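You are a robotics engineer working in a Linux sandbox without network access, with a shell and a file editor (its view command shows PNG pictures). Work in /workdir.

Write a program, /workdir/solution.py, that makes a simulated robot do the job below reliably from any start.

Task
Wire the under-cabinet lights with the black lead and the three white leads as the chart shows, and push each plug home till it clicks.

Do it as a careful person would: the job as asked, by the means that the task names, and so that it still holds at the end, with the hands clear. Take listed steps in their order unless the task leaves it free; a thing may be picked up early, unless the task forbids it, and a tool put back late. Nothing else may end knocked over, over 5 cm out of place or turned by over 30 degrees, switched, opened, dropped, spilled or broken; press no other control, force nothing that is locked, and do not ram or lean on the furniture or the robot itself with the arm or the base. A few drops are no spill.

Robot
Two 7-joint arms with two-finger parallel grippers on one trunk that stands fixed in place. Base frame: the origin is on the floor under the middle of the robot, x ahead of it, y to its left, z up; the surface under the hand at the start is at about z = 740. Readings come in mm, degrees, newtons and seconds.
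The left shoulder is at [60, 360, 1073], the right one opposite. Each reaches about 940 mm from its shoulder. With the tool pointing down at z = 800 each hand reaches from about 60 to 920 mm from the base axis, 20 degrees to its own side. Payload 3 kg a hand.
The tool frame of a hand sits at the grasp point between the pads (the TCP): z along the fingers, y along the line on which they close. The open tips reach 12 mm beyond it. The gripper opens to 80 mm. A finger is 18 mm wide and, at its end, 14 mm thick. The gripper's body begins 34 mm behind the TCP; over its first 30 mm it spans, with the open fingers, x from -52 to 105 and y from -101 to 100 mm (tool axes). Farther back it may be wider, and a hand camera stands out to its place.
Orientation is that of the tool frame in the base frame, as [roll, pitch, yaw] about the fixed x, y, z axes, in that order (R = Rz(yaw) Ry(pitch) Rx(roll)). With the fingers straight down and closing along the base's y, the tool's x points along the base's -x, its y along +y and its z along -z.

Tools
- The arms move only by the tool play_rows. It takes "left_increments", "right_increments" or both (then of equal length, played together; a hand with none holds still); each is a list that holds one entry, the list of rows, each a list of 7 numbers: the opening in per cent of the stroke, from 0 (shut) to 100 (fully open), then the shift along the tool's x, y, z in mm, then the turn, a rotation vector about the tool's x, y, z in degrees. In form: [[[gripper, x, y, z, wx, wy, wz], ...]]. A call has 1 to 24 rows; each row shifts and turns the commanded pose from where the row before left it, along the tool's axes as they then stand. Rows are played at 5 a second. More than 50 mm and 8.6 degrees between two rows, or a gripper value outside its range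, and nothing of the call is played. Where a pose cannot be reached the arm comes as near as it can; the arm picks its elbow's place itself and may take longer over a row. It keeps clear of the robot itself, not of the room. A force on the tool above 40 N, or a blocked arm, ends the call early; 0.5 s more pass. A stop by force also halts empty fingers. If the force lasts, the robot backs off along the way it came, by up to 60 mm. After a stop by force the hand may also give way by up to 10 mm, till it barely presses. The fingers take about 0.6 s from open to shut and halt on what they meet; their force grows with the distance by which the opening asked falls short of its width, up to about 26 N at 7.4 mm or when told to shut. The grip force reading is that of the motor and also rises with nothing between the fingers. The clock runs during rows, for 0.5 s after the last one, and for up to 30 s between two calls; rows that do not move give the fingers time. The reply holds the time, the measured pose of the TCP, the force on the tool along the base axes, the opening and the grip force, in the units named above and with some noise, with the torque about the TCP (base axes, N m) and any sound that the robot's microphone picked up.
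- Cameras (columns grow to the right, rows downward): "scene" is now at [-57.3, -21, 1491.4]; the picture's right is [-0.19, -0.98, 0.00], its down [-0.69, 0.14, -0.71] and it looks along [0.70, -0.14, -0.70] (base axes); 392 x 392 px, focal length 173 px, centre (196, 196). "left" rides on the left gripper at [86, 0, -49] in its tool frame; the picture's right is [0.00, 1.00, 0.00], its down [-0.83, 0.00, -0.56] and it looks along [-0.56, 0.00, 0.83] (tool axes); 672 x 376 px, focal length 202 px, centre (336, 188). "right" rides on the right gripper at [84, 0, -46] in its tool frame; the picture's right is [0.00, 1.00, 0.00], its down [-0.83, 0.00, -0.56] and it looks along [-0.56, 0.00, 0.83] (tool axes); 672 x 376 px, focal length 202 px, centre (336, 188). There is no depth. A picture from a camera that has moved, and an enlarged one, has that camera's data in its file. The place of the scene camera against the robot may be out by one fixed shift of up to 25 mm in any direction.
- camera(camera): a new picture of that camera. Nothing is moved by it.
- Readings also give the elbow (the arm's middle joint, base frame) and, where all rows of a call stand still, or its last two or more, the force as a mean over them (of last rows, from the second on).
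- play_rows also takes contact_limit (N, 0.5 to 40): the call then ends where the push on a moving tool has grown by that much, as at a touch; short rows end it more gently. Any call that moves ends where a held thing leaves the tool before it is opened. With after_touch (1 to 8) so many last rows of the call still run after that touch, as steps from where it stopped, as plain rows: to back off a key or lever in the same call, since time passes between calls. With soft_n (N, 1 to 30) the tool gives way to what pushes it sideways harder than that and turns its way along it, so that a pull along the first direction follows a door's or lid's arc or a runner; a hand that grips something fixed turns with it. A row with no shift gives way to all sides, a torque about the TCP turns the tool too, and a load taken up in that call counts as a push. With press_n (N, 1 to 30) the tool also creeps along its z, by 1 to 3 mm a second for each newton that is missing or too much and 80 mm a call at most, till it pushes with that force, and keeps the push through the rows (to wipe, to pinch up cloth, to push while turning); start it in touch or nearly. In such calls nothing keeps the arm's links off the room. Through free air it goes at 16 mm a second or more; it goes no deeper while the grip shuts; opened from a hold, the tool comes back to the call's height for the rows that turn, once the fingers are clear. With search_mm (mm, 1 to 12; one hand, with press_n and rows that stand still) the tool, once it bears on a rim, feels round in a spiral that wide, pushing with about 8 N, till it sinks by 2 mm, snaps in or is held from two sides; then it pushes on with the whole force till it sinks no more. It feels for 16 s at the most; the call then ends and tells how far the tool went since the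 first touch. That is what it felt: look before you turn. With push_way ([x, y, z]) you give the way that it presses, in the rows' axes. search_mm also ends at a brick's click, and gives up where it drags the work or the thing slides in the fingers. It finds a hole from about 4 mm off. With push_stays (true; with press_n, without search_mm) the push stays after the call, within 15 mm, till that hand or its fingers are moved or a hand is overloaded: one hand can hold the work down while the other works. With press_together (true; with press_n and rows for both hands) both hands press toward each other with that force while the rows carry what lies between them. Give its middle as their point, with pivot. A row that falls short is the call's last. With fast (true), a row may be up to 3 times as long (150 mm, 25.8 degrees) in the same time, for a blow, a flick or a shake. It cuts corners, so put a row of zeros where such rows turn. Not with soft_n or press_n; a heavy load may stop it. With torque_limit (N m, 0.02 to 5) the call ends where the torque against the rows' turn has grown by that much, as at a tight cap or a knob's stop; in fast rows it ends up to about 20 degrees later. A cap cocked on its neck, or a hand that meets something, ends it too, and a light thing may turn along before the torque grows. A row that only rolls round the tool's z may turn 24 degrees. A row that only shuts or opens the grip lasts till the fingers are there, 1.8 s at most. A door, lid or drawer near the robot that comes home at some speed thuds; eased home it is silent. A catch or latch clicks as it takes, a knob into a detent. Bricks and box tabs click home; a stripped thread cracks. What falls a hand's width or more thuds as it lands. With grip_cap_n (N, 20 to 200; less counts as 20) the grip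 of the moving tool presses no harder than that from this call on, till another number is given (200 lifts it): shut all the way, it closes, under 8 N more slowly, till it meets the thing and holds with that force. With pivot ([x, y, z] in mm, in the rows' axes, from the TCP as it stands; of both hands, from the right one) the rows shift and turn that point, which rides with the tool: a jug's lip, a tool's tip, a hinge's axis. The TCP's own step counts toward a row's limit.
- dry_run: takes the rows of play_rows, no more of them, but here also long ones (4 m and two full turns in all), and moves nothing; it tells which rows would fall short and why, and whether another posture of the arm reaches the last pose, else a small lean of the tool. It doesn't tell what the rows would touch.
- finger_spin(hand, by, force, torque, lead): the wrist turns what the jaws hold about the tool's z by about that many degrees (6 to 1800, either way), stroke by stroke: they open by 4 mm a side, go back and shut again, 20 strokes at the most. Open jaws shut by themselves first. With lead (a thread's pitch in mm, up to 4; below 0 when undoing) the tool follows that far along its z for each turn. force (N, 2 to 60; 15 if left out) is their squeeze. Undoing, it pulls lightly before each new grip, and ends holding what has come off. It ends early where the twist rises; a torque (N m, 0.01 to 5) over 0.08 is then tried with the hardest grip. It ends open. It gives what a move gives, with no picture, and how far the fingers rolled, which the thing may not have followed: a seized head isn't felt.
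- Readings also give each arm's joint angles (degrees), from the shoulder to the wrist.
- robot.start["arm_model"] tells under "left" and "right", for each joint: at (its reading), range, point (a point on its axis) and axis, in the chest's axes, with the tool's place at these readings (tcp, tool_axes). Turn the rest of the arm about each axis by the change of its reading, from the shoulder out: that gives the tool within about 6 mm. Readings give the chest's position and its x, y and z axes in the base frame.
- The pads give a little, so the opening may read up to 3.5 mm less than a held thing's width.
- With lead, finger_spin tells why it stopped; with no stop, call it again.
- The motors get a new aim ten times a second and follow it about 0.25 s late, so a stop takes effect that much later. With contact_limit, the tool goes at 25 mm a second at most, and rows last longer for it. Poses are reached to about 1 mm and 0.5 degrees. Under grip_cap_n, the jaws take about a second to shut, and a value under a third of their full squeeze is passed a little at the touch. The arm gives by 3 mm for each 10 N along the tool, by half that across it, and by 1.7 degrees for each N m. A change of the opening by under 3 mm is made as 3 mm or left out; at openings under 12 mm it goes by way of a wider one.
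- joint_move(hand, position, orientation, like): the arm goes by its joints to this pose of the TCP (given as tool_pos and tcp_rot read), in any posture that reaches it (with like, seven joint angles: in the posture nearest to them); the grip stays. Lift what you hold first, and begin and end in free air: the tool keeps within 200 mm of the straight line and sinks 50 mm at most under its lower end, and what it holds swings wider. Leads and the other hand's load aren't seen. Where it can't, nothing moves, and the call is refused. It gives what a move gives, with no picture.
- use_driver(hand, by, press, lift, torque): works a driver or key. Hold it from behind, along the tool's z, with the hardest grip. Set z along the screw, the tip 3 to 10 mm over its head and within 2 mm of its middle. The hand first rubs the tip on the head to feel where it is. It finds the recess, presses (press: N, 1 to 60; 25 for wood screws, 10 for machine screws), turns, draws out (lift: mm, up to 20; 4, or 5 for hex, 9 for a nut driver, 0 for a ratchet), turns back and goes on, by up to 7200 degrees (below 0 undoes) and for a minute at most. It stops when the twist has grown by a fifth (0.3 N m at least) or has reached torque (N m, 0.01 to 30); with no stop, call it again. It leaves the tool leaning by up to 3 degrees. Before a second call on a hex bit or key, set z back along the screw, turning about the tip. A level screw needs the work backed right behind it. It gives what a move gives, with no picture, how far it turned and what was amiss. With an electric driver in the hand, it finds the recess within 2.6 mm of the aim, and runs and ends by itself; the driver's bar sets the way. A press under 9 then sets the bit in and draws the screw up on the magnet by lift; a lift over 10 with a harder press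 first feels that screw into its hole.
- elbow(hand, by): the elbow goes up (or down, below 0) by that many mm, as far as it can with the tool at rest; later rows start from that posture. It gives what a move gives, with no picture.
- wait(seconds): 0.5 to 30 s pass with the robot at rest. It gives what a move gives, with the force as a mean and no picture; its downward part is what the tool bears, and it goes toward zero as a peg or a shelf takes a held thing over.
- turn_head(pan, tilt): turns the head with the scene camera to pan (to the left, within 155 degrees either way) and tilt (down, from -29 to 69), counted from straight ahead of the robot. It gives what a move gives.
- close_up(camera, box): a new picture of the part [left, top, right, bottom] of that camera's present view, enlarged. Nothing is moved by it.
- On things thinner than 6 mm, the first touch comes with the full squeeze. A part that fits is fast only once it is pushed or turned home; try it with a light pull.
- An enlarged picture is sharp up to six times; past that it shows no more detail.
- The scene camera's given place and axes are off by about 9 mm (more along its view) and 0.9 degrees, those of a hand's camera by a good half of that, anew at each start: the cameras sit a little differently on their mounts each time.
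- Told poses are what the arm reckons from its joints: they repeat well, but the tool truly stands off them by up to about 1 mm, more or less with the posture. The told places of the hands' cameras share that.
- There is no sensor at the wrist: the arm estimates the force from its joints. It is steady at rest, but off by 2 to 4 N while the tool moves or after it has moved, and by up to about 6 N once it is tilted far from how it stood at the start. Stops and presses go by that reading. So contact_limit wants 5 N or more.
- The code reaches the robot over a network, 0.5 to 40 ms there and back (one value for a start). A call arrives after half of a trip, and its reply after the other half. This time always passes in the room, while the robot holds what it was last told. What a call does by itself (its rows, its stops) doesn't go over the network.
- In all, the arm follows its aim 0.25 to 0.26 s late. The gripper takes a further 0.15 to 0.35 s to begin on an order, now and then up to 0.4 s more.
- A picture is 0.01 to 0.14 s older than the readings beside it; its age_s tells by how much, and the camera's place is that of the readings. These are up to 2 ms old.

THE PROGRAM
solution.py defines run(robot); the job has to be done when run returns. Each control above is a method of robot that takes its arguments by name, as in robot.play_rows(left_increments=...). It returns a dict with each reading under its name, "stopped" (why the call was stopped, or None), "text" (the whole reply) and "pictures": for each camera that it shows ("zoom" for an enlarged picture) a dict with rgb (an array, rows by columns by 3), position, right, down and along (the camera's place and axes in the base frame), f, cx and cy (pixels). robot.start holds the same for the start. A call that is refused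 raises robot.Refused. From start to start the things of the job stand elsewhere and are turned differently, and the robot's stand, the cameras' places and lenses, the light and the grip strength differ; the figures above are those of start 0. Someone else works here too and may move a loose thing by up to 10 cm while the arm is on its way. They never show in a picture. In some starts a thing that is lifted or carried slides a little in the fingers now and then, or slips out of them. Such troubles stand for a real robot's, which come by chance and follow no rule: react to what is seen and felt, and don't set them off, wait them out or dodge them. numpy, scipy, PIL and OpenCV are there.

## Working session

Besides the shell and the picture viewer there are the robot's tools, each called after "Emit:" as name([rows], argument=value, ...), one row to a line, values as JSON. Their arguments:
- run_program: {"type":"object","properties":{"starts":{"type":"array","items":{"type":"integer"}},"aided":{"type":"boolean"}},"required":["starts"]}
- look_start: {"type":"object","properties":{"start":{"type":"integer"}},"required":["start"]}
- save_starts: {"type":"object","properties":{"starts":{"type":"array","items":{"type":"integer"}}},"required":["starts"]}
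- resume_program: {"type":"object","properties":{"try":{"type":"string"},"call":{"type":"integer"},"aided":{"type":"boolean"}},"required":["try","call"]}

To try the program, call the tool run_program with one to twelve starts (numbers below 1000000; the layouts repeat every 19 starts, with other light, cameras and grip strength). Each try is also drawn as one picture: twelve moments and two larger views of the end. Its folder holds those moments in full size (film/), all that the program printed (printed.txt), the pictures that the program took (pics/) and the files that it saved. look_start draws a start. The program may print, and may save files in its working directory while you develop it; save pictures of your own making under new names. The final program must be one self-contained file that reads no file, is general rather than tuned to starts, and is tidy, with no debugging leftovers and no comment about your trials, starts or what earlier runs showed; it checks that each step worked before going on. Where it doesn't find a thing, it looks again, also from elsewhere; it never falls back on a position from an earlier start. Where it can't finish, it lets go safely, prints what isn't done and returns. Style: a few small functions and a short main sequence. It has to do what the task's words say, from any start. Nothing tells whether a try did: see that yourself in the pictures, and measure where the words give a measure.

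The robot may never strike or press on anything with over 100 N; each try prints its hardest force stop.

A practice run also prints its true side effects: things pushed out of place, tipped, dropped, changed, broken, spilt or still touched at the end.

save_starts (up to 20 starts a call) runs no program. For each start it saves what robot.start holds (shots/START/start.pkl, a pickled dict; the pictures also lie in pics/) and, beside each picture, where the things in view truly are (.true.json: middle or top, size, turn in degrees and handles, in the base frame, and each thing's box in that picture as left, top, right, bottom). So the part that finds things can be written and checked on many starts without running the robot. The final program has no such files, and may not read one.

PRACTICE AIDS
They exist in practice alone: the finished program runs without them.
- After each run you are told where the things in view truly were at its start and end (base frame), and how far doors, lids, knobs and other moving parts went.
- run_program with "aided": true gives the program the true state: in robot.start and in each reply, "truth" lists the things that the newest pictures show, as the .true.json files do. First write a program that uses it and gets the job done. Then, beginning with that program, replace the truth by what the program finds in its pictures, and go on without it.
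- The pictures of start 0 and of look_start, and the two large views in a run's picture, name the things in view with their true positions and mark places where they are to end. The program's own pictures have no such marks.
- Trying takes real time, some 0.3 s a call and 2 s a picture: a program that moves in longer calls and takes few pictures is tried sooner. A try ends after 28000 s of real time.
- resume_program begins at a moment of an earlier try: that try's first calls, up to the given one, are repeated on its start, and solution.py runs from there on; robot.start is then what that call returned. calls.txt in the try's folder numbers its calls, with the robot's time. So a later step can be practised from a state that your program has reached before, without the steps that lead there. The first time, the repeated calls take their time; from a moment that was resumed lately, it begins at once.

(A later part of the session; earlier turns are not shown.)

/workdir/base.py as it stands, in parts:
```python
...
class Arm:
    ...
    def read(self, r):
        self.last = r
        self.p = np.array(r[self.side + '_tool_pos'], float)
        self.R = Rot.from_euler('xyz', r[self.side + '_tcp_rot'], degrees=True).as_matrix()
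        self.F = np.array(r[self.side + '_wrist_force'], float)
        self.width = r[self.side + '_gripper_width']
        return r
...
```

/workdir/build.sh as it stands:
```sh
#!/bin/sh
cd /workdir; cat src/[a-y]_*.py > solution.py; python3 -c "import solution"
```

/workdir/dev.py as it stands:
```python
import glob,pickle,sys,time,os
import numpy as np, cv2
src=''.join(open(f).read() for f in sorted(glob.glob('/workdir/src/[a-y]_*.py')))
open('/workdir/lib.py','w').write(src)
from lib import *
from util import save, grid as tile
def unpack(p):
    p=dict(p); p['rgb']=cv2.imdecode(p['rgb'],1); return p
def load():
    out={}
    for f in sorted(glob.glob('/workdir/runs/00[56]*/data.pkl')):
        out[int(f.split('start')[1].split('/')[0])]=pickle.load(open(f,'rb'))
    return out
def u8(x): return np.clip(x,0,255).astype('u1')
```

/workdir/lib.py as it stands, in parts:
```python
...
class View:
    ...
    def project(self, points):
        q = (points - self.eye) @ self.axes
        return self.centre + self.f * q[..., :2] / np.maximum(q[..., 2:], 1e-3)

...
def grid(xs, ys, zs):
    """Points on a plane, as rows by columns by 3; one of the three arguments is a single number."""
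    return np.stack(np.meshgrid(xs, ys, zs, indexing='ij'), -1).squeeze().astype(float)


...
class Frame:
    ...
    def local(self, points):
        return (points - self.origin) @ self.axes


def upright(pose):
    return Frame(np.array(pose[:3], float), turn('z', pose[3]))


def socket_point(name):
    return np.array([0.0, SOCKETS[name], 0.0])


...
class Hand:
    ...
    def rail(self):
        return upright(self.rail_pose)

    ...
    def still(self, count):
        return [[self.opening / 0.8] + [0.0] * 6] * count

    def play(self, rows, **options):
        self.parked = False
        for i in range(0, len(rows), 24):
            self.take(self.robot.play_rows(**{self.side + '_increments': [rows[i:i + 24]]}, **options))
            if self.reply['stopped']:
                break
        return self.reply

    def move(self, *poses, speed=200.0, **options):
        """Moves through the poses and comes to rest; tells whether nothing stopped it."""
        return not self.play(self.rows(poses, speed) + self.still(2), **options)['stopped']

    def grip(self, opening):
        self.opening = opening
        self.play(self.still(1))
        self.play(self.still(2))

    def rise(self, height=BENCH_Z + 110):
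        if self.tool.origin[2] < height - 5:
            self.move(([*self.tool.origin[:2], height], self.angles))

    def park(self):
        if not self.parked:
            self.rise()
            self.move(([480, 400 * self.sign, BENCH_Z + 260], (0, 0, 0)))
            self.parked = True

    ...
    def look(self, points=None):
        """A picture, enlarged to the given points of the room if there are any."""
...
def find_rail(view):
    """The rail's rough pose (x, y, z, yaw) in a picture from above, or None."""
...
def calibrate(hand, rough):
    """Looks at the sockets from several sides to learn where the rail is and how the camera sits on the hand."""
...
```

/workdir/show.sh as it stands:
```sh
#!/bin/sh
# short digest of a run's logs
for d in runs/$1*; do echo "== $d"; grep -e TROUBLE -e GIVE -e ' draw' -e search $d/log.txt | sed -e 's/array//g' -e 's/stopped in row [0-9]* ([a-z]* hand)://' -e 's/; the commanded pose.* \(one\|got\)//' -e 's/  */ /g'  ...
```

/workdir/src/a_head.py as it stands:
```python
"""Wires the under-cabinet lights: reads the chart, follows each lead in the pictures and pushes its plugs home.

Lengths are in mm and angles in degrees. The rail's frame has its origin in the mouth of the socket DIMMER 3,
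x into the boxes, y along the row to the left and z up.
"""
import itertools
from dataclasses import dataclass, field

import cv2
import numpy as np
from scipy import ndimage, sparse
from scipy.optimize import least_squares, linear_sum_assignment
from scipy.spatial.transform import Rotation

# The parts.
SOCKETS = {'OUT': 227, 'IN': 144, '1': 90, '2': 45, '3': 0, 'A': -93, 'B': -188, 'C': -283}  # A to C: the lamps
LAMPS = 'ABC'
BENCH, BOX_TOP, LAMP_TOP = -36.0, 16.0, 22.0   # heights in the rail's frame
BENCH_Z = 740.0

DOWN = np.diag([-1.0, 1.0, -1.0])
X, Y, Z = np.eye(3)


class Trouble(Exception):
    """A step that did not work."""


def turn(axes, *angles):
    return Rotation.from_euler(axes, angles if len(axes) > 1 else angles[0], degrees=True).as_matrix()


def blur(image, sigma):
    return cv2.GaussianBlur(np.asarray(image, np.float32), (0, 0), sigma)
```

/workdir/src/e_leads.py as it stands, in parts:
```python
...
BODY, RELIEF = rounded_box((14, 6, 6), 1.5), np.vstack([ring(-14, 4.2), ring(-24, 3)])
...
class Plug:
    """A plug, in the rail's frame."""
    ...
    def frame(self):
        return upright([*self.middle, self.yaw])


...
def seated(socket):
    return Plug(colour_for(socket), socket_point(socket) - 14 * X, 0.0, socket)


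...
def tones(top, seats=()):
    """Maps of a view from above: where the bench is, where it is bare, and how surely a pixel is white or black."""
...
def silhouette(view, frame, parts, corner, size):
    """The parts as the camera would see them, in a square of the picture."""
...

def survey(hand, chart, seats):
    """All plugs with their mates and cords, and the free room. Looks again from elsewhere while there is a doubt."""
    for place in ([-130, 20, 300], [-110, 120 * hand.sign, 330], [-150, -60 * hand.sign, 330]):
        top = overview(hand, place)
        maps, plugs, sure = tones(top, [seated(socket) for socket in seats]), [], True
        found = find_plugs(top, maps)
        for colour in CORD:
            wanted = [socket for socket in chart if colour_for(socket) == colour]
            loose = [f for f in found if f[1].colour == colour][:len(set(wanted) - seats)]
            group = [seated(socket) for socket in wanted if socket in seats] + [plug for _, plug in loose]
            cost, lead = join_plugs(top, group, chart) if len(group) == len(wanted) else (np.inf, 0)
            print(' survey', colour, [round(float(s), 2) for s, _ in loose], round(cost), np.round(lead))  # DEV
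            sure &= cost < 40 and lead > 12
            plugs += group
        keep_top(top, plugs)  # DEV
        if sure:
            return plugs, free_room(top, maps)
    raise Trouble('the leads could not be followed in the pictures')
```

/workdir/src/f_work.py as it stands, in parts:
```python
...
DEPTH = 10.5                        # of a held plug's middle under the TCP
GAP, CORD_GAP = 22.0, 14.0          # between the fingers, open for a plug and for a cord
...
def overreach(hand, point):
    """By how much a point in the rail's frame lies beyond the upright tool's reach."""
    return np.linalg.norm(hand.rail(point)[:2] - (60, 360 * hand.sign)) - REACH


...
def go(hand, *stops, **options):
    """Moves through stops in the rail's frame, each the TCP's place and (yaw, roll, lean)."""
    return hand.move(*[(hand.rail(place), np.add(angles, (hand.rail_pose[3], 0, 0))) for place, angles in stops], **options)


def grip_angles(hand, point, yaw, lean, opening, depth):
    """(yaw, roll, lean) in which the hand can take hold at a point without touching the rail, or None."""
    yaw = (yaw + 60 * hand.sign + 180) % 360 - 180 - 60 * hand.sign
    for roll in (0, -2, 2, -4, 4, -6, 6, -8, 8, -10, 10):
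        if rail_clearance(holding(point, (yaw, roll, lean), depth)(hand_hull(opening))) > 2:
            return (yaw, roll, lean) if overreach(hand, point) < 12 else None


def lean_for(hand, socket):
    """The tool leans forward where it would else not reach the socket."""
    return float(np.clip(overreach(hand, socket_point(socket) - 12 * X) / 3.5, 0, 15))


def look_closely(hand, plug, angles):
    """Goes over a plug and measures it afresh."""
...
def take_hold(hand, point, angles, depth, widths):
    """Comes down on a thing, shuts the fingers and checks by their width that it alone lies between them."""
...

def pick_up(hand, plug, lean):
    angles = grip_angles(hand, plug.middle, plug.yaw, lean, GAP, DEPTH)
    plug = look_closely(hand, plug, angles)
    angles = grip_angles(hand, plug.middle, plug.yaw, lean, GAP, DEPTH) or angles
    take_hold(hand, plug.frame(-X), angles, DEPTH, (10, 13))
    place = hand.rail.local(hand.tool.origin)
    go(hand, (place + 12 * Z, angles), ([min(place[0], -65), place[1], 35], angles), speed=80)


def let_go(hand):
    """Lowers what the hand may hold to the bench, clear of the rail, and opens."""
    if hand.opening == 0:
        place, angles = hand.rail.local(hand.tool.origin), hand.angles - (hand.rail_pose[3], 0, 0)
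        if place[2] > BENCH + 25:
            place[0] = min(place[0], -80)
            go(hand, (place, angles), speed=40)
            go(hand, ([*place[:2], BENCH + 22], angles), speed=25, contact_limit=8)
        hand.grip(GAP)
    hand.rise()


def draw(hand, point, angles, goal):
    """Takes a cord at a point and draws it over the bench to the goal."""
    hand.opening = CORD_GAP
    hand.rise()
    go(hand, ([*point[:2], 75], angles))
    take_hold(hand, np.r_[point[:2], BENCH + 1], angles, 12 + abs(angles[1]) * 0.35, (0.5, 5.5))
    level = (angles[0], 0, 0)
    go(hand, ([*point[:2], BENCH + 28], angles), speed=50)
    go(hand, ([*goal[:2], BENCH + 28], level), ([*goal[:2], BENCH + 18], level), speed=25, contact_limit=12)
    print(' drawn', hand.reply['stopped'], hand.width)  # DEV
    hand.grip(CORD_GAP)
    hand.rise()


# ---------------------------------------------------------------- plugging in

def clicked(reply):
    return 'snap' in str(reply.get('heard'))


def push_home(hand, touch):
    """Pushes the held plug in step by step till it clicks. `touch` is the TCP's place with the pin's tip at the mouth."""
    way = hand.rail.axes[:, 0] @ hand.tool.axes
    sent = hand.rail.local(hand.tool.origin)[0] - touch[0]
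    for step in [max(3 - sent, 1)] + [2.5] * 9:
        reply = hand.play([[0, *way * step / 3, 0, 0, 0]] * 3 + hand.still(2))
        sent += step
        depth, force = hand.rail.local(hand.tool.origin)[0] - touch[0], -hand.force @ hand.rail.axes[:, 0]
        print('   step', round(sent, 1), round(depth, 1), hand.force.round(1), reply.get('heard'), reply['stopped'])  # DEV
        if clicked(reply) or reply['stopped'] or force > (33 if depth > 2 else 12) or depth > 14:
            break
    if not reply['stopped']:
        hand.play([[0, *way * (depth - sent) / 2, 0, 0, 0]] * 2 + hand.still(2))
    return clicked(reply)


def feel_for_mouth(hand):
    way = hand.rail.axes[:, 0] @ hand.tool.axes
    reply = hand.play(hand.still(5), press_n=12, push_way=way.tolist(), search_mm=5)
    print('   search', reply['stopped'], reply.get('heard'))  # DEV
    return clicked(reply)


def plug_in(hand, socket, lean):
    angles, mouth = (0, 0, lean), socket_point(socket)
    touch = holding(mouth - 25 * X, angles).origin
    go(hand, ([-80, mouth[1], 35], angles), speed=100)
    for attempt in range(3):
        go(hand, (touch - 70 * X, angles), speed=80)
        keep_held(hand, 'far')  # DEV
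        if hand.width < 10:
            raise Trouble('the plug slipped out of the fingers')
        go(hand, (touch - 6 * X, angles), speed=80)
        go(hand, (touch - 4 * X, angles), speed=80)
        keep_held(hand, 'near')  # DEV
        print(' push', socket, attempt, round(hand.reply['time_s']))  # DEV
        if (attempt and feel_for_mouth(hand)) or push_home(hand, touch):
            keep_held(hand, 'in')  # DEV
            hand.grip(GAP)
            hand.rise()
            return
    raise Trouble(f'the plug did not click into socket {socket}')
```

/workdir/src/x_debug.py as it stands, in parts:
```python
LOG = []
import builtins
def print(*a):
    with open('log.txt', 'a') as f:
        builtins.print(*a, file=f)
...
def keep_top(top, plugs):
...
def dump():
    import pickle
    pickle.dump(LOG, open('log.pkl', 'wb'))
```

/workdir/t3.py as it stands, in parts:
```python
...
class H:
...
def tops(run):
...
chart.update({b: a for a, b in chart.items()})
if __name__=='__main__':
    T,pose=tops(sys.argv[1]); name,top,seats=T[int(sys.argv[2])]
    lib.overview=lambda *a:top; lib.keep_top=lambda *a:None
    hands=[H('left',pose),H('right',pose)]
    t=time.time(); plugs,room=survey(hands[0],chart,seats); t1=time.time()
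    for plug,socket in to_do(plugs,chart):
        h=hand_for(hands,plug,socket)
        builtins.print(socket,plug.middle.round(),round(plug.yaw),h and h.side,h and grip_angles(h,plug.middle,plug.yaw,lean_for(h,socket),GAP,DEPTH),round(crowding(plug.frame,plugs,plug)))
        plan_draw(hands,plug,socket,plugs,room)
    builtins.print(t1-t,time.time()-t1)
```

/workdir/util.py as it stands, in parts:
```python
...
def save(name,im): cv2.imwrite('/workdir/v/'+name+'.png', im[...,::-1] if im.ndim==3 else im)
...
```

```bash
cd /workdir; python3 - <<'EOF'
s=open('src/a_head.py').read()
s=s.replace("LAMPS = 'ABC'\n","LAMPS = 'ABC'\nORDER = ['A', 'B', 'C', '3', '2', '1', 'IN', 'OUT']   # no plug has to be carried back over a finished lead\n")
open('src/a_head.py','w').write(s)

s=open('src/e_leads.py').read()
s=s.replace('''        maps, plugs, sure = tones(top, [seated(socket) for socket in seats]), [], True
''','''        seats &= {socket for socket in seats if in_socket(top, seated(socket))}
        maps, plugs, sure = tones(top, [seated(socket) for socket in seats]), [], True
''')
s=s.replace('''def survey(''','''def in_socket(top, plug):
    corner = np.round(top.project(plug.middle)).astype(int) - 100
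    rear = silhouette(top, plug.frame, [np.minimum(BODY, (-6, 6, 6)), RELIEF], corner, 200)
    share = cv2.getRectSubPix(tones(top)[plug.colour], (200, 200), (corner + 99.5).tolist())[rear].mean()
    SHARES.append(round(float(share), 2))  # DEV
    return share > 0.6


def survey(''')
s=s.replace("        keep_top(top, plugs)  # DEV","        keep_top(top, plugs); print(' shares', SHARES); SHARES.clear()  # DEV")
open('src/e_leads.py','w').write(s)
s=open('src/x_debug.py').read()
s=s.replace("LOG = []\n","LOG = []\nSHARES = []\n",1)
open('src/x_debug.py','w').write(s)

s=open('src/f_work.py').read()
s=s.replace('''def grip_angles(hand, point, yaw, lean, opening, depth):''','''def grip_angles(hand, point, yaw, lean=0.0, opening=GAP, depth=DEPTH):''')
s=s.replace("for roll in (0, -2, 2, -4, 4, -6, 6, -8, 8, -10, 10):","for roll in sorted(range(-8, 9, 2) if opening == GAP else range(-4, 5, 2), key=abs):")
a=s.index('def pick_up'); b=s.index('def let_go')
s=s[:a]+'''def take_plug(hand, plug, lean=0.0):
    angles = grip_angles(hand, plug.middle, plug.yaw, lean)
    plug = look_closely(hand, plug, angles)
    angles = grip_angles(hand, plug.middle, plug.yaw, lean) or angles
    take_hold(hand, plug.frame(-X), angles, DEPTH, (10, 13))


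def shift(hand, x=None, y=None, z=None, **options):
    """Moves the hand as it stands to new values of some of its coordinates in the rail's frame."""
    place = [old if new is None else new for old, new in zip(hand.rail.local(hand.tool.origin), (x, y, z))]
    return hand.move((hand.rail(place), hand.angles), **options)


'''+s[b:]
a=s.index('def let_go'); b=s.index('# ---------------------------------------------------------------- plugging in')
s=s[:a]+'''def let_go(hand):
    """Lowers what the hand may hold to the bench, clear of the rail, and opens."""
    x, _, z = hand.rail.local(hand.tool.origin)
    if hand.opening == 0 and hand.width > 1 and z > BENCH + 30:
        shift(hand, x=min(x, -90), speed=40)
        shift(hand, z=BENCH + 22, speed=25, contact_limit=8)
    if hand.opening == 0:
        hand.grip(GAP)
    hand.rise()


def drag(hand, goal):
    """Draws what the hand holds over the bench to the goal and leaves it there."""
    shift(hand, z=BENCH + 28, speed=50)
    if shift(hand, *goal[:2], speed=25, contact_limit=9):
        shift(hand, z=BENCH + 19, speed=25, contact_limit=8)
    print(' drawn', hand.reply['stopped'], hand.width)  # DEV
    hand.grip(hand.width + 10)
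    hand.rise()


def draw_by_plug(hand, plug, goal):
    take_plug(hand, plug)
    drag(hand, goal)


def draw_by_cord(hand, point, angles, goal):
    hand.opening = CORD_GAP
    hand.rise()
    go(hand, ([*point[:2], 75], angles))
    take_hold(hand, np.r_[point[:2], BENCH + 1], angles, 12, (0.5, 5.5))
    drag(hand, goal)


def slide(hand, point, goal):
    """Presses the shut fingertips on a plug and slides it over the bench."""
    hand.opening = 0
    hand.rise()
    go(hand, ([*point[:2], 75], (0, 0, 0)))
    shift(hand, z=BENCH + 30, speed=80)
    hand.play(hand.still(6), press_n=7)
    print(' pressed', hand.reply['stopped'], hand.rail.local(hand.tool.origin).round(1), hand.force.round(1))  # DEV
    shift(hand, *goal[:2], speed=25, press_n=7)
    print(' slid', hand.reply['stopped'], hand.rail.local(hand.tool.origin).round(1), hand.force.round(1))  # DEV
    hand.rise()


'''+s[b:]
a=s.index('def push_home'); b=s.index('def feel_for_mouth')
s=s[:a]+'''def push_home(hand, touch):
    """Pushes the held plug in step by step till it has clicked and goes no deeper; tells whether it has.

    `touch` is the TCP's place with the pin's tip at the mouth. The hand gives way to the side as it pushes.
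    """
    aim, rest, click, depth = hand.rail.local(hand.tool.origin) - touch, hand.force, False, -9
    for _ in range(12):
        load = (hand.force - rest) @ hand.rail.axes
        step = np.r_[max(3 - aim[0], 2.5), np.clip(0.12 * load[1:], -0.6, 0.6)]
        reply = hand.play([[0, *(hand.rail.axes @ step @ hand.tool.axes / 3), 0, 0, 0]] * 3 + hand.still(2))
        place, force = hand.rail.local(hand.tool.origin) - touch, (rest - hand.force) @ hand.rail.axes[:, 0]
        print('   step', (aim + step).round(1), place.round(1), (hand.force - rest).round(1), reply.get('heard'), reply['stopped'])  # DEV
        home = click and place[0] < depth + 0.4
        aim, depth, click = aim + step, place[0], click or clicked(reply)
        if reply['stopped']:
            return click
        if home or force > (31 if depth > 2 else 12) or depth > 14:
            break
    hand.play([[0, *(hand.rail.axes @ (place - aim) @ hand.tool.axes / 2), 0, 0, 0]] * 2 + hand.still(2))
    print('   eased', (hand.rail.local(hand.tool.origin) - touch).round(1), (hand.force - rest).round(1))  # DEV
    return click


'''+s[b:]
s=s.replace('''    go(hand, ([-80, mouth[1], 35], angles), speed=100)
''','''    x, y, z = hand.rail.local(hand.tool.origin)
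    shift(hand, z=z + 12, speed=60)
    shift(hand, x=min(x, -65), z=35, speed=80)
    go(hand, ([-90, mouth[1], 35], angles), speed=100)
''')
open('src/f_work.py','w').write(s)
EOF
cat > src/g_plan.py <<'EOF'
# ---------------------------------------------------------------- what to do next

def to_do(plugs, chart):
    """The loose plugs in their order, each with its socket."""
    taken = {plug.socket for plug in plugs}
    sockets = {plug.mate: chart[plug.socket] for plug in plugs if plug.socket and not plug.mate.socket}
    for colour, firsts in (('white', LAMPS), ('black', ['IN'])):
        free = [socket for socket in firsts if not {socket, chart[socket]} & taken]
        rights = [p for p in plugs if p.colour == colour and not (p.socket or p.mate.socket) and p.middle[1] <= p.mate.middle[1]]
        for plug, socket in zip(sorted(rights, key=lambda p: -p.middle[1]), free):
            sockets.update({plug: socket, plug.mate: chart[socket]})
    return sorted(sockets.items(), key=lambda job: ORDER.index(job[1]))


def heading(way):
    return np.degrees(np.arctan2(way[1], way[0]))


def passes(a, b, points):
    """How near the straight way from a to b comes to any of the points, seen from above."""
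    way = np.linspace(a[:2], b[:2], 40)
    return np.linalg.norm(way[:, None] - np.reshape(points, (-1, 3))[:, :2], axis=2).min(initial=np.inf)


def crowding(frame, plugs, own, opening=GAP):
    """How far other plugs and cords stay off a thing at this frame and off the fingers that would take it.

    The fingers that take a plug pass over a cord that lies flat beside it.
    """
    gaps, span = [], opening / 2 + 14
    for other in plugs:
        if other is not own:
            points = abs(frame.local(other.frame(np.outer(np.arange(-18, 19, 6), X))))
            gaps.append(np.maximum(points[:, 0] - 17, points[:, 1] - span - 6).min())
        if own not in (other, other.mate):
            points, flat = abs(frame.local(other.cord)), (other.cord[:, 2] < BENCH + 6) & (opening == GAP)
            gaps.append(np.maximum(points[:, 0] - 13, points[:, 1] - np.where(flat, 8, span + 3)).min())
    return min(gaps)


def hemmed_in(place, socket, plugs):
    """Whether a finished lead lies between a place and a socket: the cord of a plug carried over it would wrap round it."""
    return any(passes(place, socket_point(socket) - 60 * X, p.cord) < 6 for p in plugs if p.socket and p.mate.socket)


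def nearer_first(hands, y):
    return sorted(hands, key=lambda hand: -hand.sign * (y + 10))


def hand_for(hands, plug, socket):
    """The hand that can take a plug where it lies and bring it to its socket, or None."""
    for hand in nearer_first(hands, (plug.middle[1] + SOCKETS[socket]) / 2):
        if lean_for(hand, socket) < 15 and grip_angles(hand, plug.middle, plug.yaw, lean_for(hand, socket)):
            return hand


def trailed(chain, goals):
    """Where the points of a cord go when its first one is drawn straight to each of the goals."""
    links = np.linalg.norm(np.diff(chain, axis=0), axis=1)
    chains = np.repeat(chain[None], len(goals), axis=0)
    for _ in range(25):
        chains[:, :4] += (goals - chain[0])[:, None] / 25
        for k in range(4, len(chain)):
            link = chains[:, k] - chains[:, k - 1]
            chains[:, k] = chains[:, k - 1] + link * np.minimum(1, links[k - 1] / np.linalg.norm(link, axis=1, keepdims=True))
    return chains


def holds(hands, plug, plugs):
    """Ways to get hold of a lead so as to move this plug: the hand, the place, how far along the cord, and the action."""
    cord, mate, last = plug.cord, plug.mate, -99
    point = np.r_[min(plug.middle[0], -15), plug.middle[1:]]
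    if plug.middle[0] > -60:
        hand = nearer_first(hands, point[1])[0]
        yield hand, point, 0, partial(slide, hand, point)
    for i in range(3, len(cord) - 3):
        yaw = heading(cord[i - 3] - cord[i + 3])
        if i >= last + 8 and cord[i, 2] < BENCH + 6 and crowding(upright([*cord[i], yaw]), plugs, plug, CORD_GAP) > 3:
            for hand, flip in itertools.product(nearer_first(hands, cord[i, 1]), (0, 180)):
                angles = grip_angles(hand, np.r_[cord[i, :2], BENCH + 1], yaw + flip, 0, CORD_GAP, 12)
                if angles:
                    yield hand, cord[i], i, partial(draw_by_cord, hand, cord[i], angles)
                    last = i
                    break
    hand = nearer_first(hands, mate.middle[1])[0]
    if not mate.socket and grip_angles(hand, mate.middle, mate.yaw) and crowding(mate.frame, plugs, mate) > 0:
        yield hand, mate.middle, len(cord) - 1, partial(draw_by_plug, hand, mate)


def plan_move(hands, plug, socket, plugs, room):
    """The best way to bring a plug to where it can be taken: the hand and the action, or None."""
    raised = np.vstack([p.cord[p.cord[:, 2] > BENCH + 12] for p in plugs])
    loose = [p.frame(x * X) for p in plugs if p is not plug and not p.socket for x in (-15, 15)]
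    best = (-np.inf, None)
    for hand, point, i, action in holds(hands, plug, plugs):
        chain = np.vstack([point, plug.cord[i:0:-3][1:], plug.frame([[-24, 0, 0], [0, 0, 0]])]) * [1, 1, 0] + (BENCH + 6) * Z
        span = 240 if i else 30
        goals = grid(np.arange(-140, -55, 10), point[1] + np.arange(-span, span + 1, 15), BENCH + 6).reshape(-1, 3)
        slack = (len(plug.cord) - i) * 4 - np.linalg.norm(goals - plug.mate.frame(-60 * X), axis=1)
        goals = goals[(room(goals) > 30) & ((slack > 0) | (plug.mate.socket is None))]
        for goal, after in zip(goals, trailed(chain, goals)):
            moved = Plug(plug.colour, after[-1], heading(after[-1] - after[-2]))
            merit = (min(crowding(moved.frame, plugs, plug), room(after[-1:])[0] - 15, 22) + min(-moved.middle[0], 90) / 4
                     - np.linalg.norm(goal - chain[0]) / 25 - i / 10)
            if (merit > best[0] and overreach(hand, goal) < 0 and passes(point, goal, raised) > 22
                    and (i or passes(point, goal, loose) > 25)
                    and not hemmed_in(moved.middle, socket, plugs) and hand_for(hands, moved, socket)):
                best = (merit, (hand, partial(action, goal)))
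                note = (action.func.__name__, hand.side, i, point[:2].round(), goal[:2].round(), moved.middle[:2].round(), round(moved.yaw), round(merit))  # DEV
    print(' draw', socket, best[1] and note)  # DEV
    return best[1]


def next_step(hands, plugs, room, chart, seats):
    """The hand that works next and what it does."""
    jobs = to_do(plugs, chart)
    for plug, socket in jobs:
        if plug.colour == jobs[0][0].colour and plug.middle[0] > -45 and not hand_for(hands, plug, socket):
            step = plan_move(hands, plug, socket, plugs, room)
            if step:
                return step
    plug, socket = jobs[0]
    hand = hand_for(hands, plug, socket)
    free = hand and crowding(plug.frame, plugs, plug) > 0 and not hemmed_in(plug.middle, socket, plugs)
    print(' option', socket, hand and hand.side, plug.middle[:2].round(), round(plug.yaw), round(crowding(plug.frame, plugs, plug)), free and 'free')  # DEV
    step = None if free else plan_move(hands, plug, socket, plugs, room)
    if not (step or hand):
        raise Trouble(f'the plug for socket {socket} cannot be reached')
    return step or (hand, partial(connect, hand, plug, socket, seats))


def connect(hand, plug, socket, seats):
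    lean = lean_for(hand, socket)
    take_plug(hand, plug, lean)
    plug_in(hand, socket, lean)
    seats.add(socket)


EOF
sed -i 's/^from dataclasses import dataclass, field/from dataclasses import dataclass, field\nfrom functools import partial/' src/a_head.py
cat > src/y_main.py <<'EOF'
def run(robot):
    hands = [Hand(robot, 'left'), Hand(robot, 'right')]
    chart = {'OUT': 'IN', '1': 'B', '2': 'C', '3': 'A'}
    chart.update({b: a for a, b in chart.items()})
    seats = set()
    try:
        hands[1].park()
        hands[0].move(([640, 0, 1030], (0, 0, -10)))
        calibrate(hands[0], find_rail(hands[0].look()))
        hands[0].park()
        calibrate(hands[1], hands[0].rail_pose)
        hand = hands[1]
        for _ in range(16):
            plugs, room = survey(hand, chart, seats)
            if len(seats) == 8:
                break
            hand, action = next_step(hands, plugs, room, chart, seats)
            hands[hand is hands[0]].park()
            try:
                action()
            except Trouble as trouble:
                print('TROUBLE', trouble)
                let_go(hand)
    except Trouble as trouble:
        print('GIVE UP', trouble)
    finally:
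        dump()
    for hand in hands:
        hand.park()
    builtins.print('seats', ''.join(sorted(seats)))
EOF
./build.sh; python3 - <<'EOF'
s=open('/workdir/t3.py').read()
a=s.index("if __name__")
s=s[:a]+'''if __name__=='__main__':
  for arg in sys.argv[1:]:
    run,ks=arg.split(':'); T,pose=tops(run)
    for k in ks.split(','):
        name,top,seats=T[int(k)]
        builtins.print('==',run,k,sorted(seats))
        lib.overview=lambda *a:top; lib.keep_top=lambda *a:None
        hands=[H('left',pose),H('right',pose)]
        try:
            t=time.time(); plugs,room=survey(hands[0],chart,seats); t1=time.time()
            if len(seats)<8: next_step(hands,plugs,room,chart,seats)
            builtins.print(round(t1-t),round(time.time()-t1))
        except Trouble as e: builtins.print(e)
'''
open('/workdir/t3.py','w').write(s)
EOF
python3 t3.py 011_start14:0,9 011_start13:0 011_start3:6 011_start4:6 011_start6:6 011_start16:0,-1 011_start0:0,-1 | grep -v survey | sed -e 's/array//g' -e 's/  */ /g'
```

```text
== 011_start14 0 []
 shares []
 draw A ('slide', 'right', 0, ([ -15., -168.]), ([-110., -138.]), ([-106., -138.]), -70, 36)
11 1
== 011_start14 9 ['1', '2', '3', 'B', 'C']
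 shares [0.96, 0.8, 0.0, 0.92, 0.86]
 option A right [ -98. -238.] -86 -14 False
 draw A ('draw_by_cord', 'right', 43, ([-151., -55.]), ([-140., 5.]), ([-105., -181.]), -81, 30)
11 0
== 011_start13 0 []
 shares []
 draw 2 None
 option A right [ -44. -162.] -88 4 free
11 1
== 011_start3 6 ['1', '2', '3', 'A', 'B', 'C']
 shares [0.92, 0.97, 0.92, 0.89, 0.94, 0.88]
 draw IN ('draw_by_plug', 'left', 65, ([-48., 307.]), ([-130., 457.]), ([-39., 163.]), -85, 17)
11 0
== 011_start4 6 ['1', '2', '3', 'A', 'B', 'C']
 shares [0.91, 0.92, 0.93, 0.94, 0.96, 0.85]
 option IN left [-54. -40.] -92 22 False
 draw IN ('draw_by_plug', 'left', 65, ([-66., 269.]), ([-110., 434.]), ([-53., 129.]), -89, 22)
11 0
== 011_start6 6 ['1', '2', '3', 'A', 'B', 'C']
 shares [0.92, 0.94, 0.93, 0.9, 0.96, 0.86]
 draw OUT ('slide', 'left', 0, ([-29., 281.]), ([-90., 281.]), ([-90., 281.]), 84, 42)
11 0
== 011_start16 0 []
 shares []
 draw C ('slide', 'right', 0, ([ -29., -333.]), ([ -70., -303.]), ([ -70., -303.]), -86, 36)
13 0
== 011_start16 -1 ['2', '3', 'A', 'B', 'C']
 shares [0.91, 0.95, 0.93, 0.95, 0.9]
 option 1 left [-122. 88.] 58 20 free
10 0
== 011_start0 0 []
 shares []
 draw C ('slide', 'right', 0, ([ -20., -339.]), ([ -90., -354.]), ([ -90., -354.]), -78, 42)
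9 0
== 011_start0 -1 ['1', '2', '3', 'A', 'B', 'C', 'IN', 'OUT']
 shares [0.91, 0.98, 0.85, 0.97, 0.93, 0.92, 0.94, 0.86]
10 0
```

```bash
cd /workdir; sed -i 's/span = 240 if i else 30/span = 240 if i else 60/; s/passes(point, goal, loose) > 25/passes(point, goal, loose) > 22/' src/g_plan.py; ./build.sh
```

```text
(no output)
```

Emit:
run_program(starts=[13,14,16,3,4,6,8,9], aided=true)

```text
start 13: the program ran to its end; ended at 550 s after 347 calls; force stops 1, the hardest at 40 N; side effects: none; picture: runs/012_start13/film.png
truly, at the start (base frame, mm): black lead middle [699.0, 120.0, 743.0]; black plug middle [682.0, 275.0, 746.0], turned 90.0 degrees; black plug middle [700.0, -35.0, 746.0], turned 141.0 degrees; white lead middle [679.0, -127.0, 747.0]; white plug middle [685.0, 106.0, 747.0], turned -82.0 degrees; white plug middle [657.0, -360.0, 746.0], turned 144.0 degrees; white lead middle [723.0, -143.0, 743.0]; white plug middle [722.0, 91.0, 746.0], turned 174.0 degrees; white plug middle [714.0, -378.0, 746.0], turned 132.0 degrees; white lead middle [669.0, 39.0, 743.0]; white plug middle [640.0, 273.0, 746.0], turned 39.0 degrees; white plug middle [701.0, -194.0, 746.0], turned 103.0 degrees; toe kick clip middle [681.0, 467.0, 755.0], turned -80.0 degrees
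truly, at the end (base frame, mm): black lead middle [647.0, 151.0, 765.0]; black plug middle [731.0, 195.0, 776.0], turned 92.0 degrees; black plug middle [731.0, 112.0, 776.0], turned 126.0 degrees; white lead middle [627.0, -83.0, 759.0]; white plug middle [731.0, 58.0, 776.0], turned 84.0 degrees; white plug middle [731.0, -220.0, 776.0], turned 150.0 degrees; white lead middle [642.0, -152.0, 754.0]; white plug middle [731.0, 13.0, 776.0], turned 78.0 degrees; white plug middle [730.0, -315.0, 775.0], turned -178.0 degrees; white lead middle [609.0, -68.0, 755.0]; white plug middle [731.0, -32.0, 776.0], turned 25.0 degrees; white plug middle [731.0, -125.0, 776.0], turned -96.0 degrees; leveling foot middle [623.0, 552.0, 759.0], turned -90.0 degrees; toe kick clip middle [681.0, 467.0, 755.0], turned -80.0 degrees; leveling foot middle [708.0, 552.0, 759.0], turned -90.0 degrees; leveling foot middle [793.0, 552.0, 759.0], turned -90.0 degrees
seats 123ABCINOUT

start 14: the program ran to its end; ended at 198 s after 125 calls; force stops 0; side effects: none; picture: runs/012_start14/film.png
truly, at the start (base frame, mm): black lead middle [701.0, 85.0, 743.0]; black plug middle [694.0, 240.0, 746.0], turned -8.0 degrees; black plug middle [708.0, -71.0, 746.0], turned -77.0 degrees; white lead middle [677.0, -68.0, 743.0]; white plug middle [672.0, 167.0, 746.0], turned 82.0 degrees; white plug middle [684.0, -304.0, 746.0], turned 109.0 degrees; white lead middle [621.0, -54.0, 744.0]; white plug middle [659.0, 177.0, 746.0], turned -27.0 degrees; white plug middle [629.0, -286.0, 746.0], turned 166.0 degrees; white lead middle [641.0, 16.0, 744.0]; white plug middle [605.0, 242.0, 746.0], turned 28.0 degrees; white plug middle [734.0, -199.0, 746.0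], turned -57.0 degrees; toe kick clip middle [681.0, 467.0, 755.0], turned -80.0 degrees
truly, at the end (base frame, mm): black lead middle [701.0, 85.0, 743.0]; black plug middle [694.0, 240.0, 746.0], turned -8.0 degrees; black plug middle [708.0, -71.0, 746.0], turned -77.0 degrees; white lead middle [667.0, -55.0, 743.0]; white plug middle [675.0, 178.0, 746.0], turned 157.0 degrees; white plug middle [672.0, -285.0, 746.0], turned -172.0 degrees; white lead middle [628.0, -54.0, 750.0]; white plug middle [653.0, 170.0, 746.0], turned -18.0 degrees; white plug middle [731.0, -220.0, 776.0], turned 152.0 degrees; white lead middle [623.0, 36.0, 750.0]; white plug middle [601.0, 265.0, 746.0], turned 16.0 degrees; white plug middle [730.0, -125.0, 777.0], turned -43.0 degrees; leveling foot middle [623.0, 552.0, 759.0], turned -90.0 degrees; toe kick clip middle [681.0, 467.0, 755.0], turned -80.0 degrees; leveling foot middle [708.0, 552.0, 759.0], turned -90.0 degrees; toe kick clip middle [806.0, 462.0, 755.0], turned -105.0 degrees
seats AB

start 16: the program ran to its end; ended at 546 s after 349 calls; force stops 1, the hardest at 40 N; side effects: none; picture: runs/012_start16/film.png
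truly, at the start (base frame, mm): black lead middle [691.0, 54.0, 744.0]; black plug middle [695.0, 209.0, 746.0], turned 61.0 degrees; black plug middle [709.0, -100.0, 746.0], turned -78.0 degrees; white lead middle [639.0, -125.0, 743.0]; white plug middle [655.0, 111.0, 746.0], turned 58.0 degrees; white plug middle [623.0, -360.0, 746.0], turned 97.0 degrees; white lead middle [698.0, -129.0, 743.0]; white plug middle [683.0, 106.0, 748.0], turned 5.0 degrees; white plug middle [716.0, -364.0, 746.0], turned 177.0 degrees; white lead middle [641.0, 127.0, 743.0]; white plug middle [692.0, 357.0, 746.0], turned 73.0 degrees; white plug middle [590.0, -103.0, 746.0], turned 93.0 degrees; toe kick clip middle [681.0, 467.0, 755.0], turned -80.0 degrees; leveling foot middle [623.0, 552.0, 759.0], turned -90.0 degrees; leveling foot middle [708.0, 552.0, 759.0], turned -90.0 degrees; toe kick clip middle [806.0, 462.0, 755.0], turned -105.0 degrees
truly, at the end (base frame, mm): black lead middle [647.0, 151.0, 763.0]; black plug middle [731.0, 195.0, 775.0], turned -18.0 degrees; black plug middle [731.0, 112.0, 776.0], turned 123.0 degrees; white lead middle [642.0, -151.0, 756.0]; white plug middle [731.0, 13.0, 776.0], turned -72.0 degrees; white plug middle [731.0, -315.0, 776.0], turned -105.0 degrees; white lead middle [646.0, -58.0, 754.0]; white plug middle [731.0, 59.0, 776.0], turned 79.0 degrees; white plug middle [731.0, -220.0, 776.0], turned 97.0 degrees; white lead middle [609.0, -83.0, 756.0]; white plug middle [731.0, -32.0, 776.0], turned 89.0 degrees; white plug middle [731.0, -125.0, 776.0], turned -143.0 degrees; leveling foot middle [623.0, 552.0, 759.0], turned -90.0 degrees; toe kick clip middle [681.0, 467.0, 755.0], turned -80.0 degrees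; leveling foot middle [708.0, 552.0, 759.0], turned -90.0 degrees; leveling foot middle [793.0, 552.0, 759.0], turned -90.0 degrees
seats 123ABCINOUT

start 3: the program ran to its end; ended at 488 s after 320 calls; force stops 0; side effects: none; picture: runs/012_start3/film.png
truly, at the start (base frame, mm): black lead middle [707.0, 120.0, 743.0]; black plug middle [696.0, 275.0, 746.0], turned -9.0 degrees; black plug middle [719.0, -36.0, 746.0], turned -75.0 degrees; white lead middle [676.0, -152.0, 743.0]; white plug middle [666.0, 83.0, 746.0], turned 64.0 degrees; white plug middle [687.0, -388.0, 746.0], turned 103.0 degrees; white lead middle [610.0, -69.0, 744.0]; white plug middle [649.0, 163.0, 746.0], turned -82.0 degrees; white plug middle [578.0, -303.0, 746.0], turned 107.0 degrees; white lead middle [624.0, 101.0, 743.0]; white plug middle [598.0, 336.0, 746.0], turned 16.0 degrees; white plug middle [648.0, -133.0, 746.0], turned 56.0 degrees
truly, at the end (base frame, mm): black lead middle [647.0, 151.0, 765.0]; black plug middle [731.0, 195.0, 776.0], turned -126.0 degrees; black plug middle [731.0, 112.0, 776.0], turned 97.0 degrees; white lead middle [643.0, -152.0, 756.0]; white plug middle [731.0, 13.0, 776.0], turned 95.0 degrees; white plug middle [731.0, -315.0, 776.0], turned 139.0 degrees; white lead middle [627.0, -83.0, 759.0]; white plug middle [731.0, 58.0, 776.0], turned -160.0 degrees; white plug middle [731.0, -220.0, 776.0], turned -179.0 degrees; white lead middle [609.0, -72.0, 755.0]; white plug middle [731.0, -32.0, 776.0], turned -40.0 degrees; white plug middle [731.0, -125.0, 776.0], turned 102.0 degrees; leveling foot middle [623.0, 552.0, 759.0], turned -90.0 degrees; toe kick clip middle [681.0, 467.0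, 755.0], turned -80.0 degrees; leveling foot middle [708.0, 552.0, 759.0], turned -90.0 degrees; leveling foot middle [793.0, 552.0, 759.0], turned -90.0 degrees
seats 123ABCINOUT

start 4: the program ran to its end; ended at 488 s after 318 calls; force stops 0; side effects: none; picture: runs/012_start4/film.png
truly, at the start (base frame, mm): black lead middle [691.0, 83.0, 743.0]; black plug middle [678.0, 237.0, 746.0], turned -68.0 degrees; black plug middle [690.0, -73.0, 746.0], turned -59.0 degrees; white lead middle [660.0, -119.0, 743.0]; white plug middle [677.0, 116.0, 746.0], turned 98.0 degrees; white plug middle [641.0, -354.0, 746.0], turned 93.0 degrees; white lead middle [629.0, -40.0, 743.0]; white plug middle [644.0, 195.0, 746.0], turned 66.0 degrees; white plug middle [627.0, -276.0, 746.0], turned 98.0 degrees; white lead middle [611.0, 108.0, 743.0]; white plug middle [629.0, 343.0, 746.0], turned 56.0 degrees; white plug middle [594.0, -127.0, 746.0], turned 91.0 degrees; toe kick clip middle [681.0, 467.0, 755.0], turned -80.0 degrees
truly, at the end (base frame, mm): black lead middle [647.0, 151.0, 763.0]; black plug middle [730.0, 195.0, 775.0], turned -5.0 degrees; black plug middle [731.0, 112.0, 776.0], turned -89.0 degrees; white lead middle [643.0, -152.0, 755.0]; white plug middle [731.0, 13.0, 776.0], turned 84.0 degrees; white plug middle [731.0, -315.0, 776.0], turned 138.0 degrees; white lead middle [627.0, -82.0, 756.0]; white plug middle [731.0, 58.0, 776.0], turned -76.0 degrees; white plug middle [731.0, -220.0, 776.0], turned -170.0 degrees; white lead middle [609.0, -83.0, 756.0]; white plug middle [731.0, -32.0, 776.0], turned -163.0 degrees; white plug middle [731.0, -125.0, 776.0], turned 124.0 degrees; leveling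 foot middle [623.0, 552.0, 759.0], turned -90.0 degrees; toe kick clip middle [681.0, 467.0, 755.0], turned -80.0 degrees; leveling foot middle [708.0, 552.0, 759.0], turned -90.0 degrees; leveling foot middle [793.0, 552.0, 759.0], turned -90.0 degrees
seats 123ABCINOUT

start 6: the program ran to its end; ended at 510 s after 329 calls; force stops 1, the hardest at 40 N; side effects: none; picture: runs/012_start6/film.png
truly, at the start (base frame, mm): black lead middle [707.0, 93.0, 743.0]; black plug middle [715.0, 249.0, 746.0], turned -16.0 degrees; black plug middle [699.0, -62.0, 746.0], turned -82.0 degrees; white lead middle [680.0, -82.0, 743.0]; white plug middle [688.0, 154.0, 746.0], turned 60.0 degrees; white plug middle [673.0, -318.0, 746.0], turned 99.0 degrees; white lead middle [620.0, -56.0, 743.0]; white plug middle [645.0, 178.0, 746.0], turned 56.0 degrees; white plug middle [595.0, -291.0, 746.0], turned 94.0 degrees; white lead middle [599.0, 116.0, 743.0]; white plug middle [604.0, 351.0, 746.0], turned 60.0 degrees; white plug middle [594.0, -120.0, 746.0], turned 99.0 degrees; toe kick clip middle [681.0, 467.0, 755.0], turned -80.0 degrees; leveling foot middle [623.0, 552.0, 759.0], turned -90.0 degrees; toe kick clip middle [806.0, 462.0, 755.0], turned -105.0 degrees; leveling foot middle [708.0, 552.0, 759.0], turned -90.0 degrees
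truly, at the end (base frame, mm): black lead middle [647.0, 151.0, 763.0]; black plug middle [731.0, 195.0, 775.0], turned -9.0 degrees; black plug middle [731.0, 112.0, 776.0], turned -105.0 degrees; white lead middle [643.0, -152.0, 755.0]; white plug middle [731.0, 13.0, 776.0], turned 89.0 degrees; white plug middle [731.0, -315.0, 776.0], turned -124.0 degrees; white lead middle [627.0, -83.0, 756.0]; white plug middle [731.0, 58.0, 776.0], turned 91.0 degrees; white plug middle [731.0, -220.0, 776.0], turned -163.0 degrees; white lead middle [609.0, -84.0, 755.0]; white plug middle [731.0, -32.0, 776.0], turned 74.0 degrees; white plug middle [730.0, -125.0, 775.0], turned -175.0 degrees; leveling foot middle [623.0, 552.0, 759.0], turned -90.0 degrees; toe kick clip middle [681.0, 467.0, 755.0], turned -80.0 degrees; leveling foot middle [708.0, 552.0, 759.0], turned -90.0 degrees; toe kick clip middle [806.0, 462.0, 755.0], turned -105.0 degrees
seats 123ABCINOUT

start 8: the program ran to its end; ended at 514 s after 335 calls; force stops 0; side effects: none; picture: runs/012_start8/film.png
truly, at the start (base frame, mm): black lead middle [668.0, 72.0, 745.0]; black plug middle [699.0, 224.0, 746.0], turned 137.0 degrees; black plug middle [627.0, -78.0, 746.0], turned -59.0 degrees; white lead middle [692.0, -145.0, 743.0]; white plug middle [705.0, 90.0, 746.0], turned 73.0 degrees; white plug middle [695.0, -381.0, 746.0], turned 100.0 degrees; white lead middle [650.0, -77.0, 743.0]; white plug middle [656.0, 159.0, 746.0], turned 81.0 degrees; white plug middle [644.0, -313.0, 746.0], turned 97.0 degrees; white lead middle [623.0, 145.0, 743.0]; white plug middle [657.0, 378.0, 746.0], turned 53.0 degrees; white plug middle [589.0, -88.0, 746.0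], turned 92.0 degrees; toe kick clip middle [681.0, 467.0, 755.0], turned -80.0 degrees
truly, at the end (base frame, mm): black lead middle [647.0, 151.0, 764.0]; black plug middle [731.0, 195.0, 776.0], turned 110.0 degrees; black plug middle [731.0, 112.0, 776.0], turned 170.0 degrees; white lead middle [645.0, -156.0, 754.0]; white plug middle [731.0, 13.0, 776.0], turned 73.0 degrees; white plug middle [731.0, -315.0, 776.0], turned 137.0 degrees; white lead middle [640.0, -58.0, 755.0]; white plug middle [731.0, 58.0, 776.0], turned 71.0 degrees; white plug middle [731.0, -220.0, 776.0], turned 90.0 degrees; white lead middle [611.0, -70.0, 756.0]; white plug middle [731.0, -32.0, 776.0], turned -6.0 degrees; white plug middle [731.0, -125.0, 776.0], turned 83.0 degrees; leveling foot middle [623.0, 552.0, 759.0], turned -90.0 degrees; toe kick clip middle [681.0, 467.0, 755.0], turned -80.0 degrees; leveling foot middle [708.0, 552.0, 759.0], turned -90.0 degrees; toe kick clip middle [806.0, 462.0, 755.0], turned -105.0 degrees
seats 123ABCINOUT

start 9: the program ran to its end; ended at 477 s after 320 calls; force stops 0; side effects: none; picture: runs/012_start9/film.png
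truly, at the start (base frame, mm): black lead middle [713.0, 155.0, 743.0]; black plug middle [716.0, 311.0, 746.0], turned -15.0 degrees; black plug middle [709.0, 0.0, 746.0], turned -81.0 degrees; white lead middle [687.0, -121.0, 743.0]; white plug middle [681.0, 114.0, 746.0], turned 63.0 degrees; white plug middle [692.0, -357.0, 746.0], turned 102.0 degrees; white lead middle [658.0, 29.0, 743.0]; white plug middle [671.0, 264.0, 746.0], turned 59.0 degrees; white plug middle [645.0, -207.0, 746.0], turned 97.0 degrees; white lead middle [622.0, 8.0, 743.0]; white plug middle [636.0, 244.0, 746.0], turned 58.0 degrees; white plug middle [607.0, -227.0, 746.0], turned 97.0 degrees; toe kick clip middle [681.0, 467.0, 755.0], turned -80.0 degrees
truly, at the end (base frame, mm): black lead middle [647.0, 151.0, 765.0]; black plug middle [731.0, 195.0, 776.0], turned -79.0 degrees; black plug middle [731.0, 112.0, 776.0], turned -101.0 degrees; white lead middle [642.0, -152.0, 756.0]; white plug middle [731.0, 13.0, 776.0], turned 124.0 degrees; white plug middle [731.0, -315.0, 776.0], turned 109.0 degrees; white lead middle [609.0, -79.0, 755.0]; white plug middle [731.0, -32.0, 776.0], turned 74.0 degrees; white plug middle [731.0, -125.0, 776.0], turned 103.0 degrees; white lead middle [626.0, -83.0, 761.0]; white plug middle [731.0, 58.0, 776.0], turned -143.0 degrees; white plug middle [731.0, -220.0, 776.0], turned 139.0 degrees; leveling foot middle [623.0, 552.0, 759.0], turned -90.0 degrees; toe kick clip middle [681.0, 467.0, 755.0], turned -80.0 degrees; leveling foot middle [708.0, 552.0, 759.0], turned -90.0 degrees; toe kick clip middle [806.0, 462.0, 755.0], turned -105.0 degrees
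seats 123ABCINOUT
```

```bash
cd /workdir; ./show.sh 012
```

```text
== runs/012_start13
 draw 2 ('slide', 'left', 0, ([-23., 124.]), ([-90., 64.]), ([-90., 64.]), 94, 21)
 draw A ('slide', 'right', 0, ([ -41., -170.]), ([-110., -140.]), ([-110., -140.]), -82, 41)
 draw IN ('draw_by_plug', 'left', 65, ([-62., 308.]), ([-130., 428.]), ([-53., 131.]), -90, 23)
 drawn None 11.0
== runs/012_start14
 draw A ('slide', 'right', 0, ([ -15., -166.]), ([-110., -121.]), ([-106., -121.]), -70, 38)
GIVE UP the leads could not be followed in the pictures
== runs/012_start16
 draw C ('slide', 'right', 0, ([ -29., -333.]), ([ -70., -273.]), ([ -70., -273.]), -86, 37)
 draw IN ('draw_by_plug', 'left', 65, ([-50., 239.]), ([-120., 434.]), ([-85., 132.]), -96, 28)
 drawn None 11.0
 draw IN ('draw_by_cord', 'left', 23, ([-101., 209.]), ([-140., 254.]), ([-98., 146.]), -78, 40)
 drawn None 2.2
== runs/012_start3
 draw IN ('draw_by_plug', 'left', 65, ([-48., 307.]), ([-130., 457.]), ([-39., 163.]), -85, 17)
 drawn None 10.9
== runs/012_start4
 draw IN ('draw_by_plug', 'left', 65, ([-66., 269.]), ([-120., 434.]), ([-53., 131.]), -89, 22)
 drawn None 11.1
== runs/012_start6
 draw OUT ('slide', 'left', 0, ([-29., 280.]), ([-90., 280.]), ([-90., 280.]), 86, 42)
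 draw IN ('draw_by_plug', 'left', 65, ([-40., 281.]), ([-130., 431.]), ([-41., 140.]), -89, 19)
 drawn None 11.1
== runs/012_start8
 draw IN ('draw_by_plug', 'left', 65, ([-46., 252.]), ([-130., 432.]), ([-81., 134.]), -102, 28)
 drawn None 11.2
 draw IN ('draw_by_cord', 'left', 9, ([-102., 182.]), ([-140., 227.]), ([-115., 172.]), -52, 41)
 drawn None 2.9
== runs/012_start9
 draw IN ('draw_by_plug', 'left', 65, ([-28., 343.]), ([-90., 433.]), ([-35., 136.]), -91, 14)
 drawn None 11.2
```

```bash
cd /workdir
f(){ sed -e 's/stopped in row [0-9]* ([a-z]* hand)://' -e 's/; the commanded pose.* \(one\|got\)//' -e 's/None//g' -e 's/  */ /g'; }; grep 'survey white' runs/012_start14/log.txt; grep -h -B8 -A1 'step.*stopped' runs/012_start13/log.txt | f | cut -c1-170;  grep -h -B3 -A1 'step.*stopped' runs/012_start{16,6}/log.txt | f | cut -c1-120; grep -h -A9 -m1 'push 3' runs/012_start4/log.txt | f; grep -h -e pressed -e slid runs/012_start1[34]/log.txt | f; rm -f v/a.png; python3 - <<'EOF'
from t3 import *
T,_=tops('012_start14')
save('a',np.vstack([u8(T[k][1].rgb[20:400,450:1650]) for k in (-3,-2)]+[cv2.imread(sorted(glob.glob('runs/012_start14/top*.jpg'))[-3])[20:400,450:1650,::-1]]))
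EOF
```

```text
 survey white [0.88, 0.88, 0.87, 0.81, 0.79, 0.75] 2 46.0
 survey white [0.89, 0.89, 0.88, 0.87, 0.83, 0.82] 2 40.0
 survey white [0.88, 0.88, 0.87, 0.85, 0.85] 6 56.0
 survey white [0.9, 0.89, 0.89, 0.87] 5 1.0
 survey white [0.89, 0.88, 0.87, 0.85] 5 2.0
 survey white [0.89, 0.89, 0.88, 0.87] 5 1.0
 push 3 0 223
 step [ 3. -0. -0.4] [ 2.9 -0.9 0. ] [-1.3 -1.6 1. ] 
 step [ 5.5 -0.2 -0.2] [ 4.1 -0.9 -0.1] [-3.4 -0.8 0.8] 
 step [ 8. -0.3 -0.1] [ 6.4 -0.8 0.1] [-7.1 0. 1.9] 
 step [10.5 -0.3 0.1] [ 8.3 -1. 0.1] [-7.7 0.5 2.6] 
 step [13. -0.3 0.4] [10.8 -1. -0.1] [-10. 0.7 3.1] snap 
 step [15.5 -0.2 0.8] [10.8 -1. 0. ] [-16.7 3.2 3.6] 
 eased [10.7 -1. -0.2] [ 0. -1.8 0.8]
 held in [-1. 0.2 9.4] 89 11.1
 survey white [0.88, 0.88] 5 100.0
 draw 2 ('slide', 'left', 0, array([-23., 124.]), array([-90., 64.]), array([-90., 64.]), 94, 21)
 pressed [-21.5 123.7 -11.8] [-2.6 2.4 7.6]
 slid [-87.8 65.6 -20.1] [4.5 3.3 6.4]
 draw A ('slide', 'right', 0, array([ -41., -170.]), array([-110., -140.]), array([-110., -140.]), -82, 41)
 pressed [ -38.8 -170.5 -11.6] [-4.5 -1.8 6. ]
 slid [-110.3 -139.6 -23.4] [-1.2 -0.9 11. ]
 draw A ('slide', 'right', 0, array([ -15., -166.]), array([-110., -121.]), array([-106., -121.]), -70, 38)
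 pressed [ -14.1 -166.2 -11.9] [-3.4 -1. 8.1]
 slid [-109.1 -120.4 -20. ] [ 3.3 -3.1 7.5]
```

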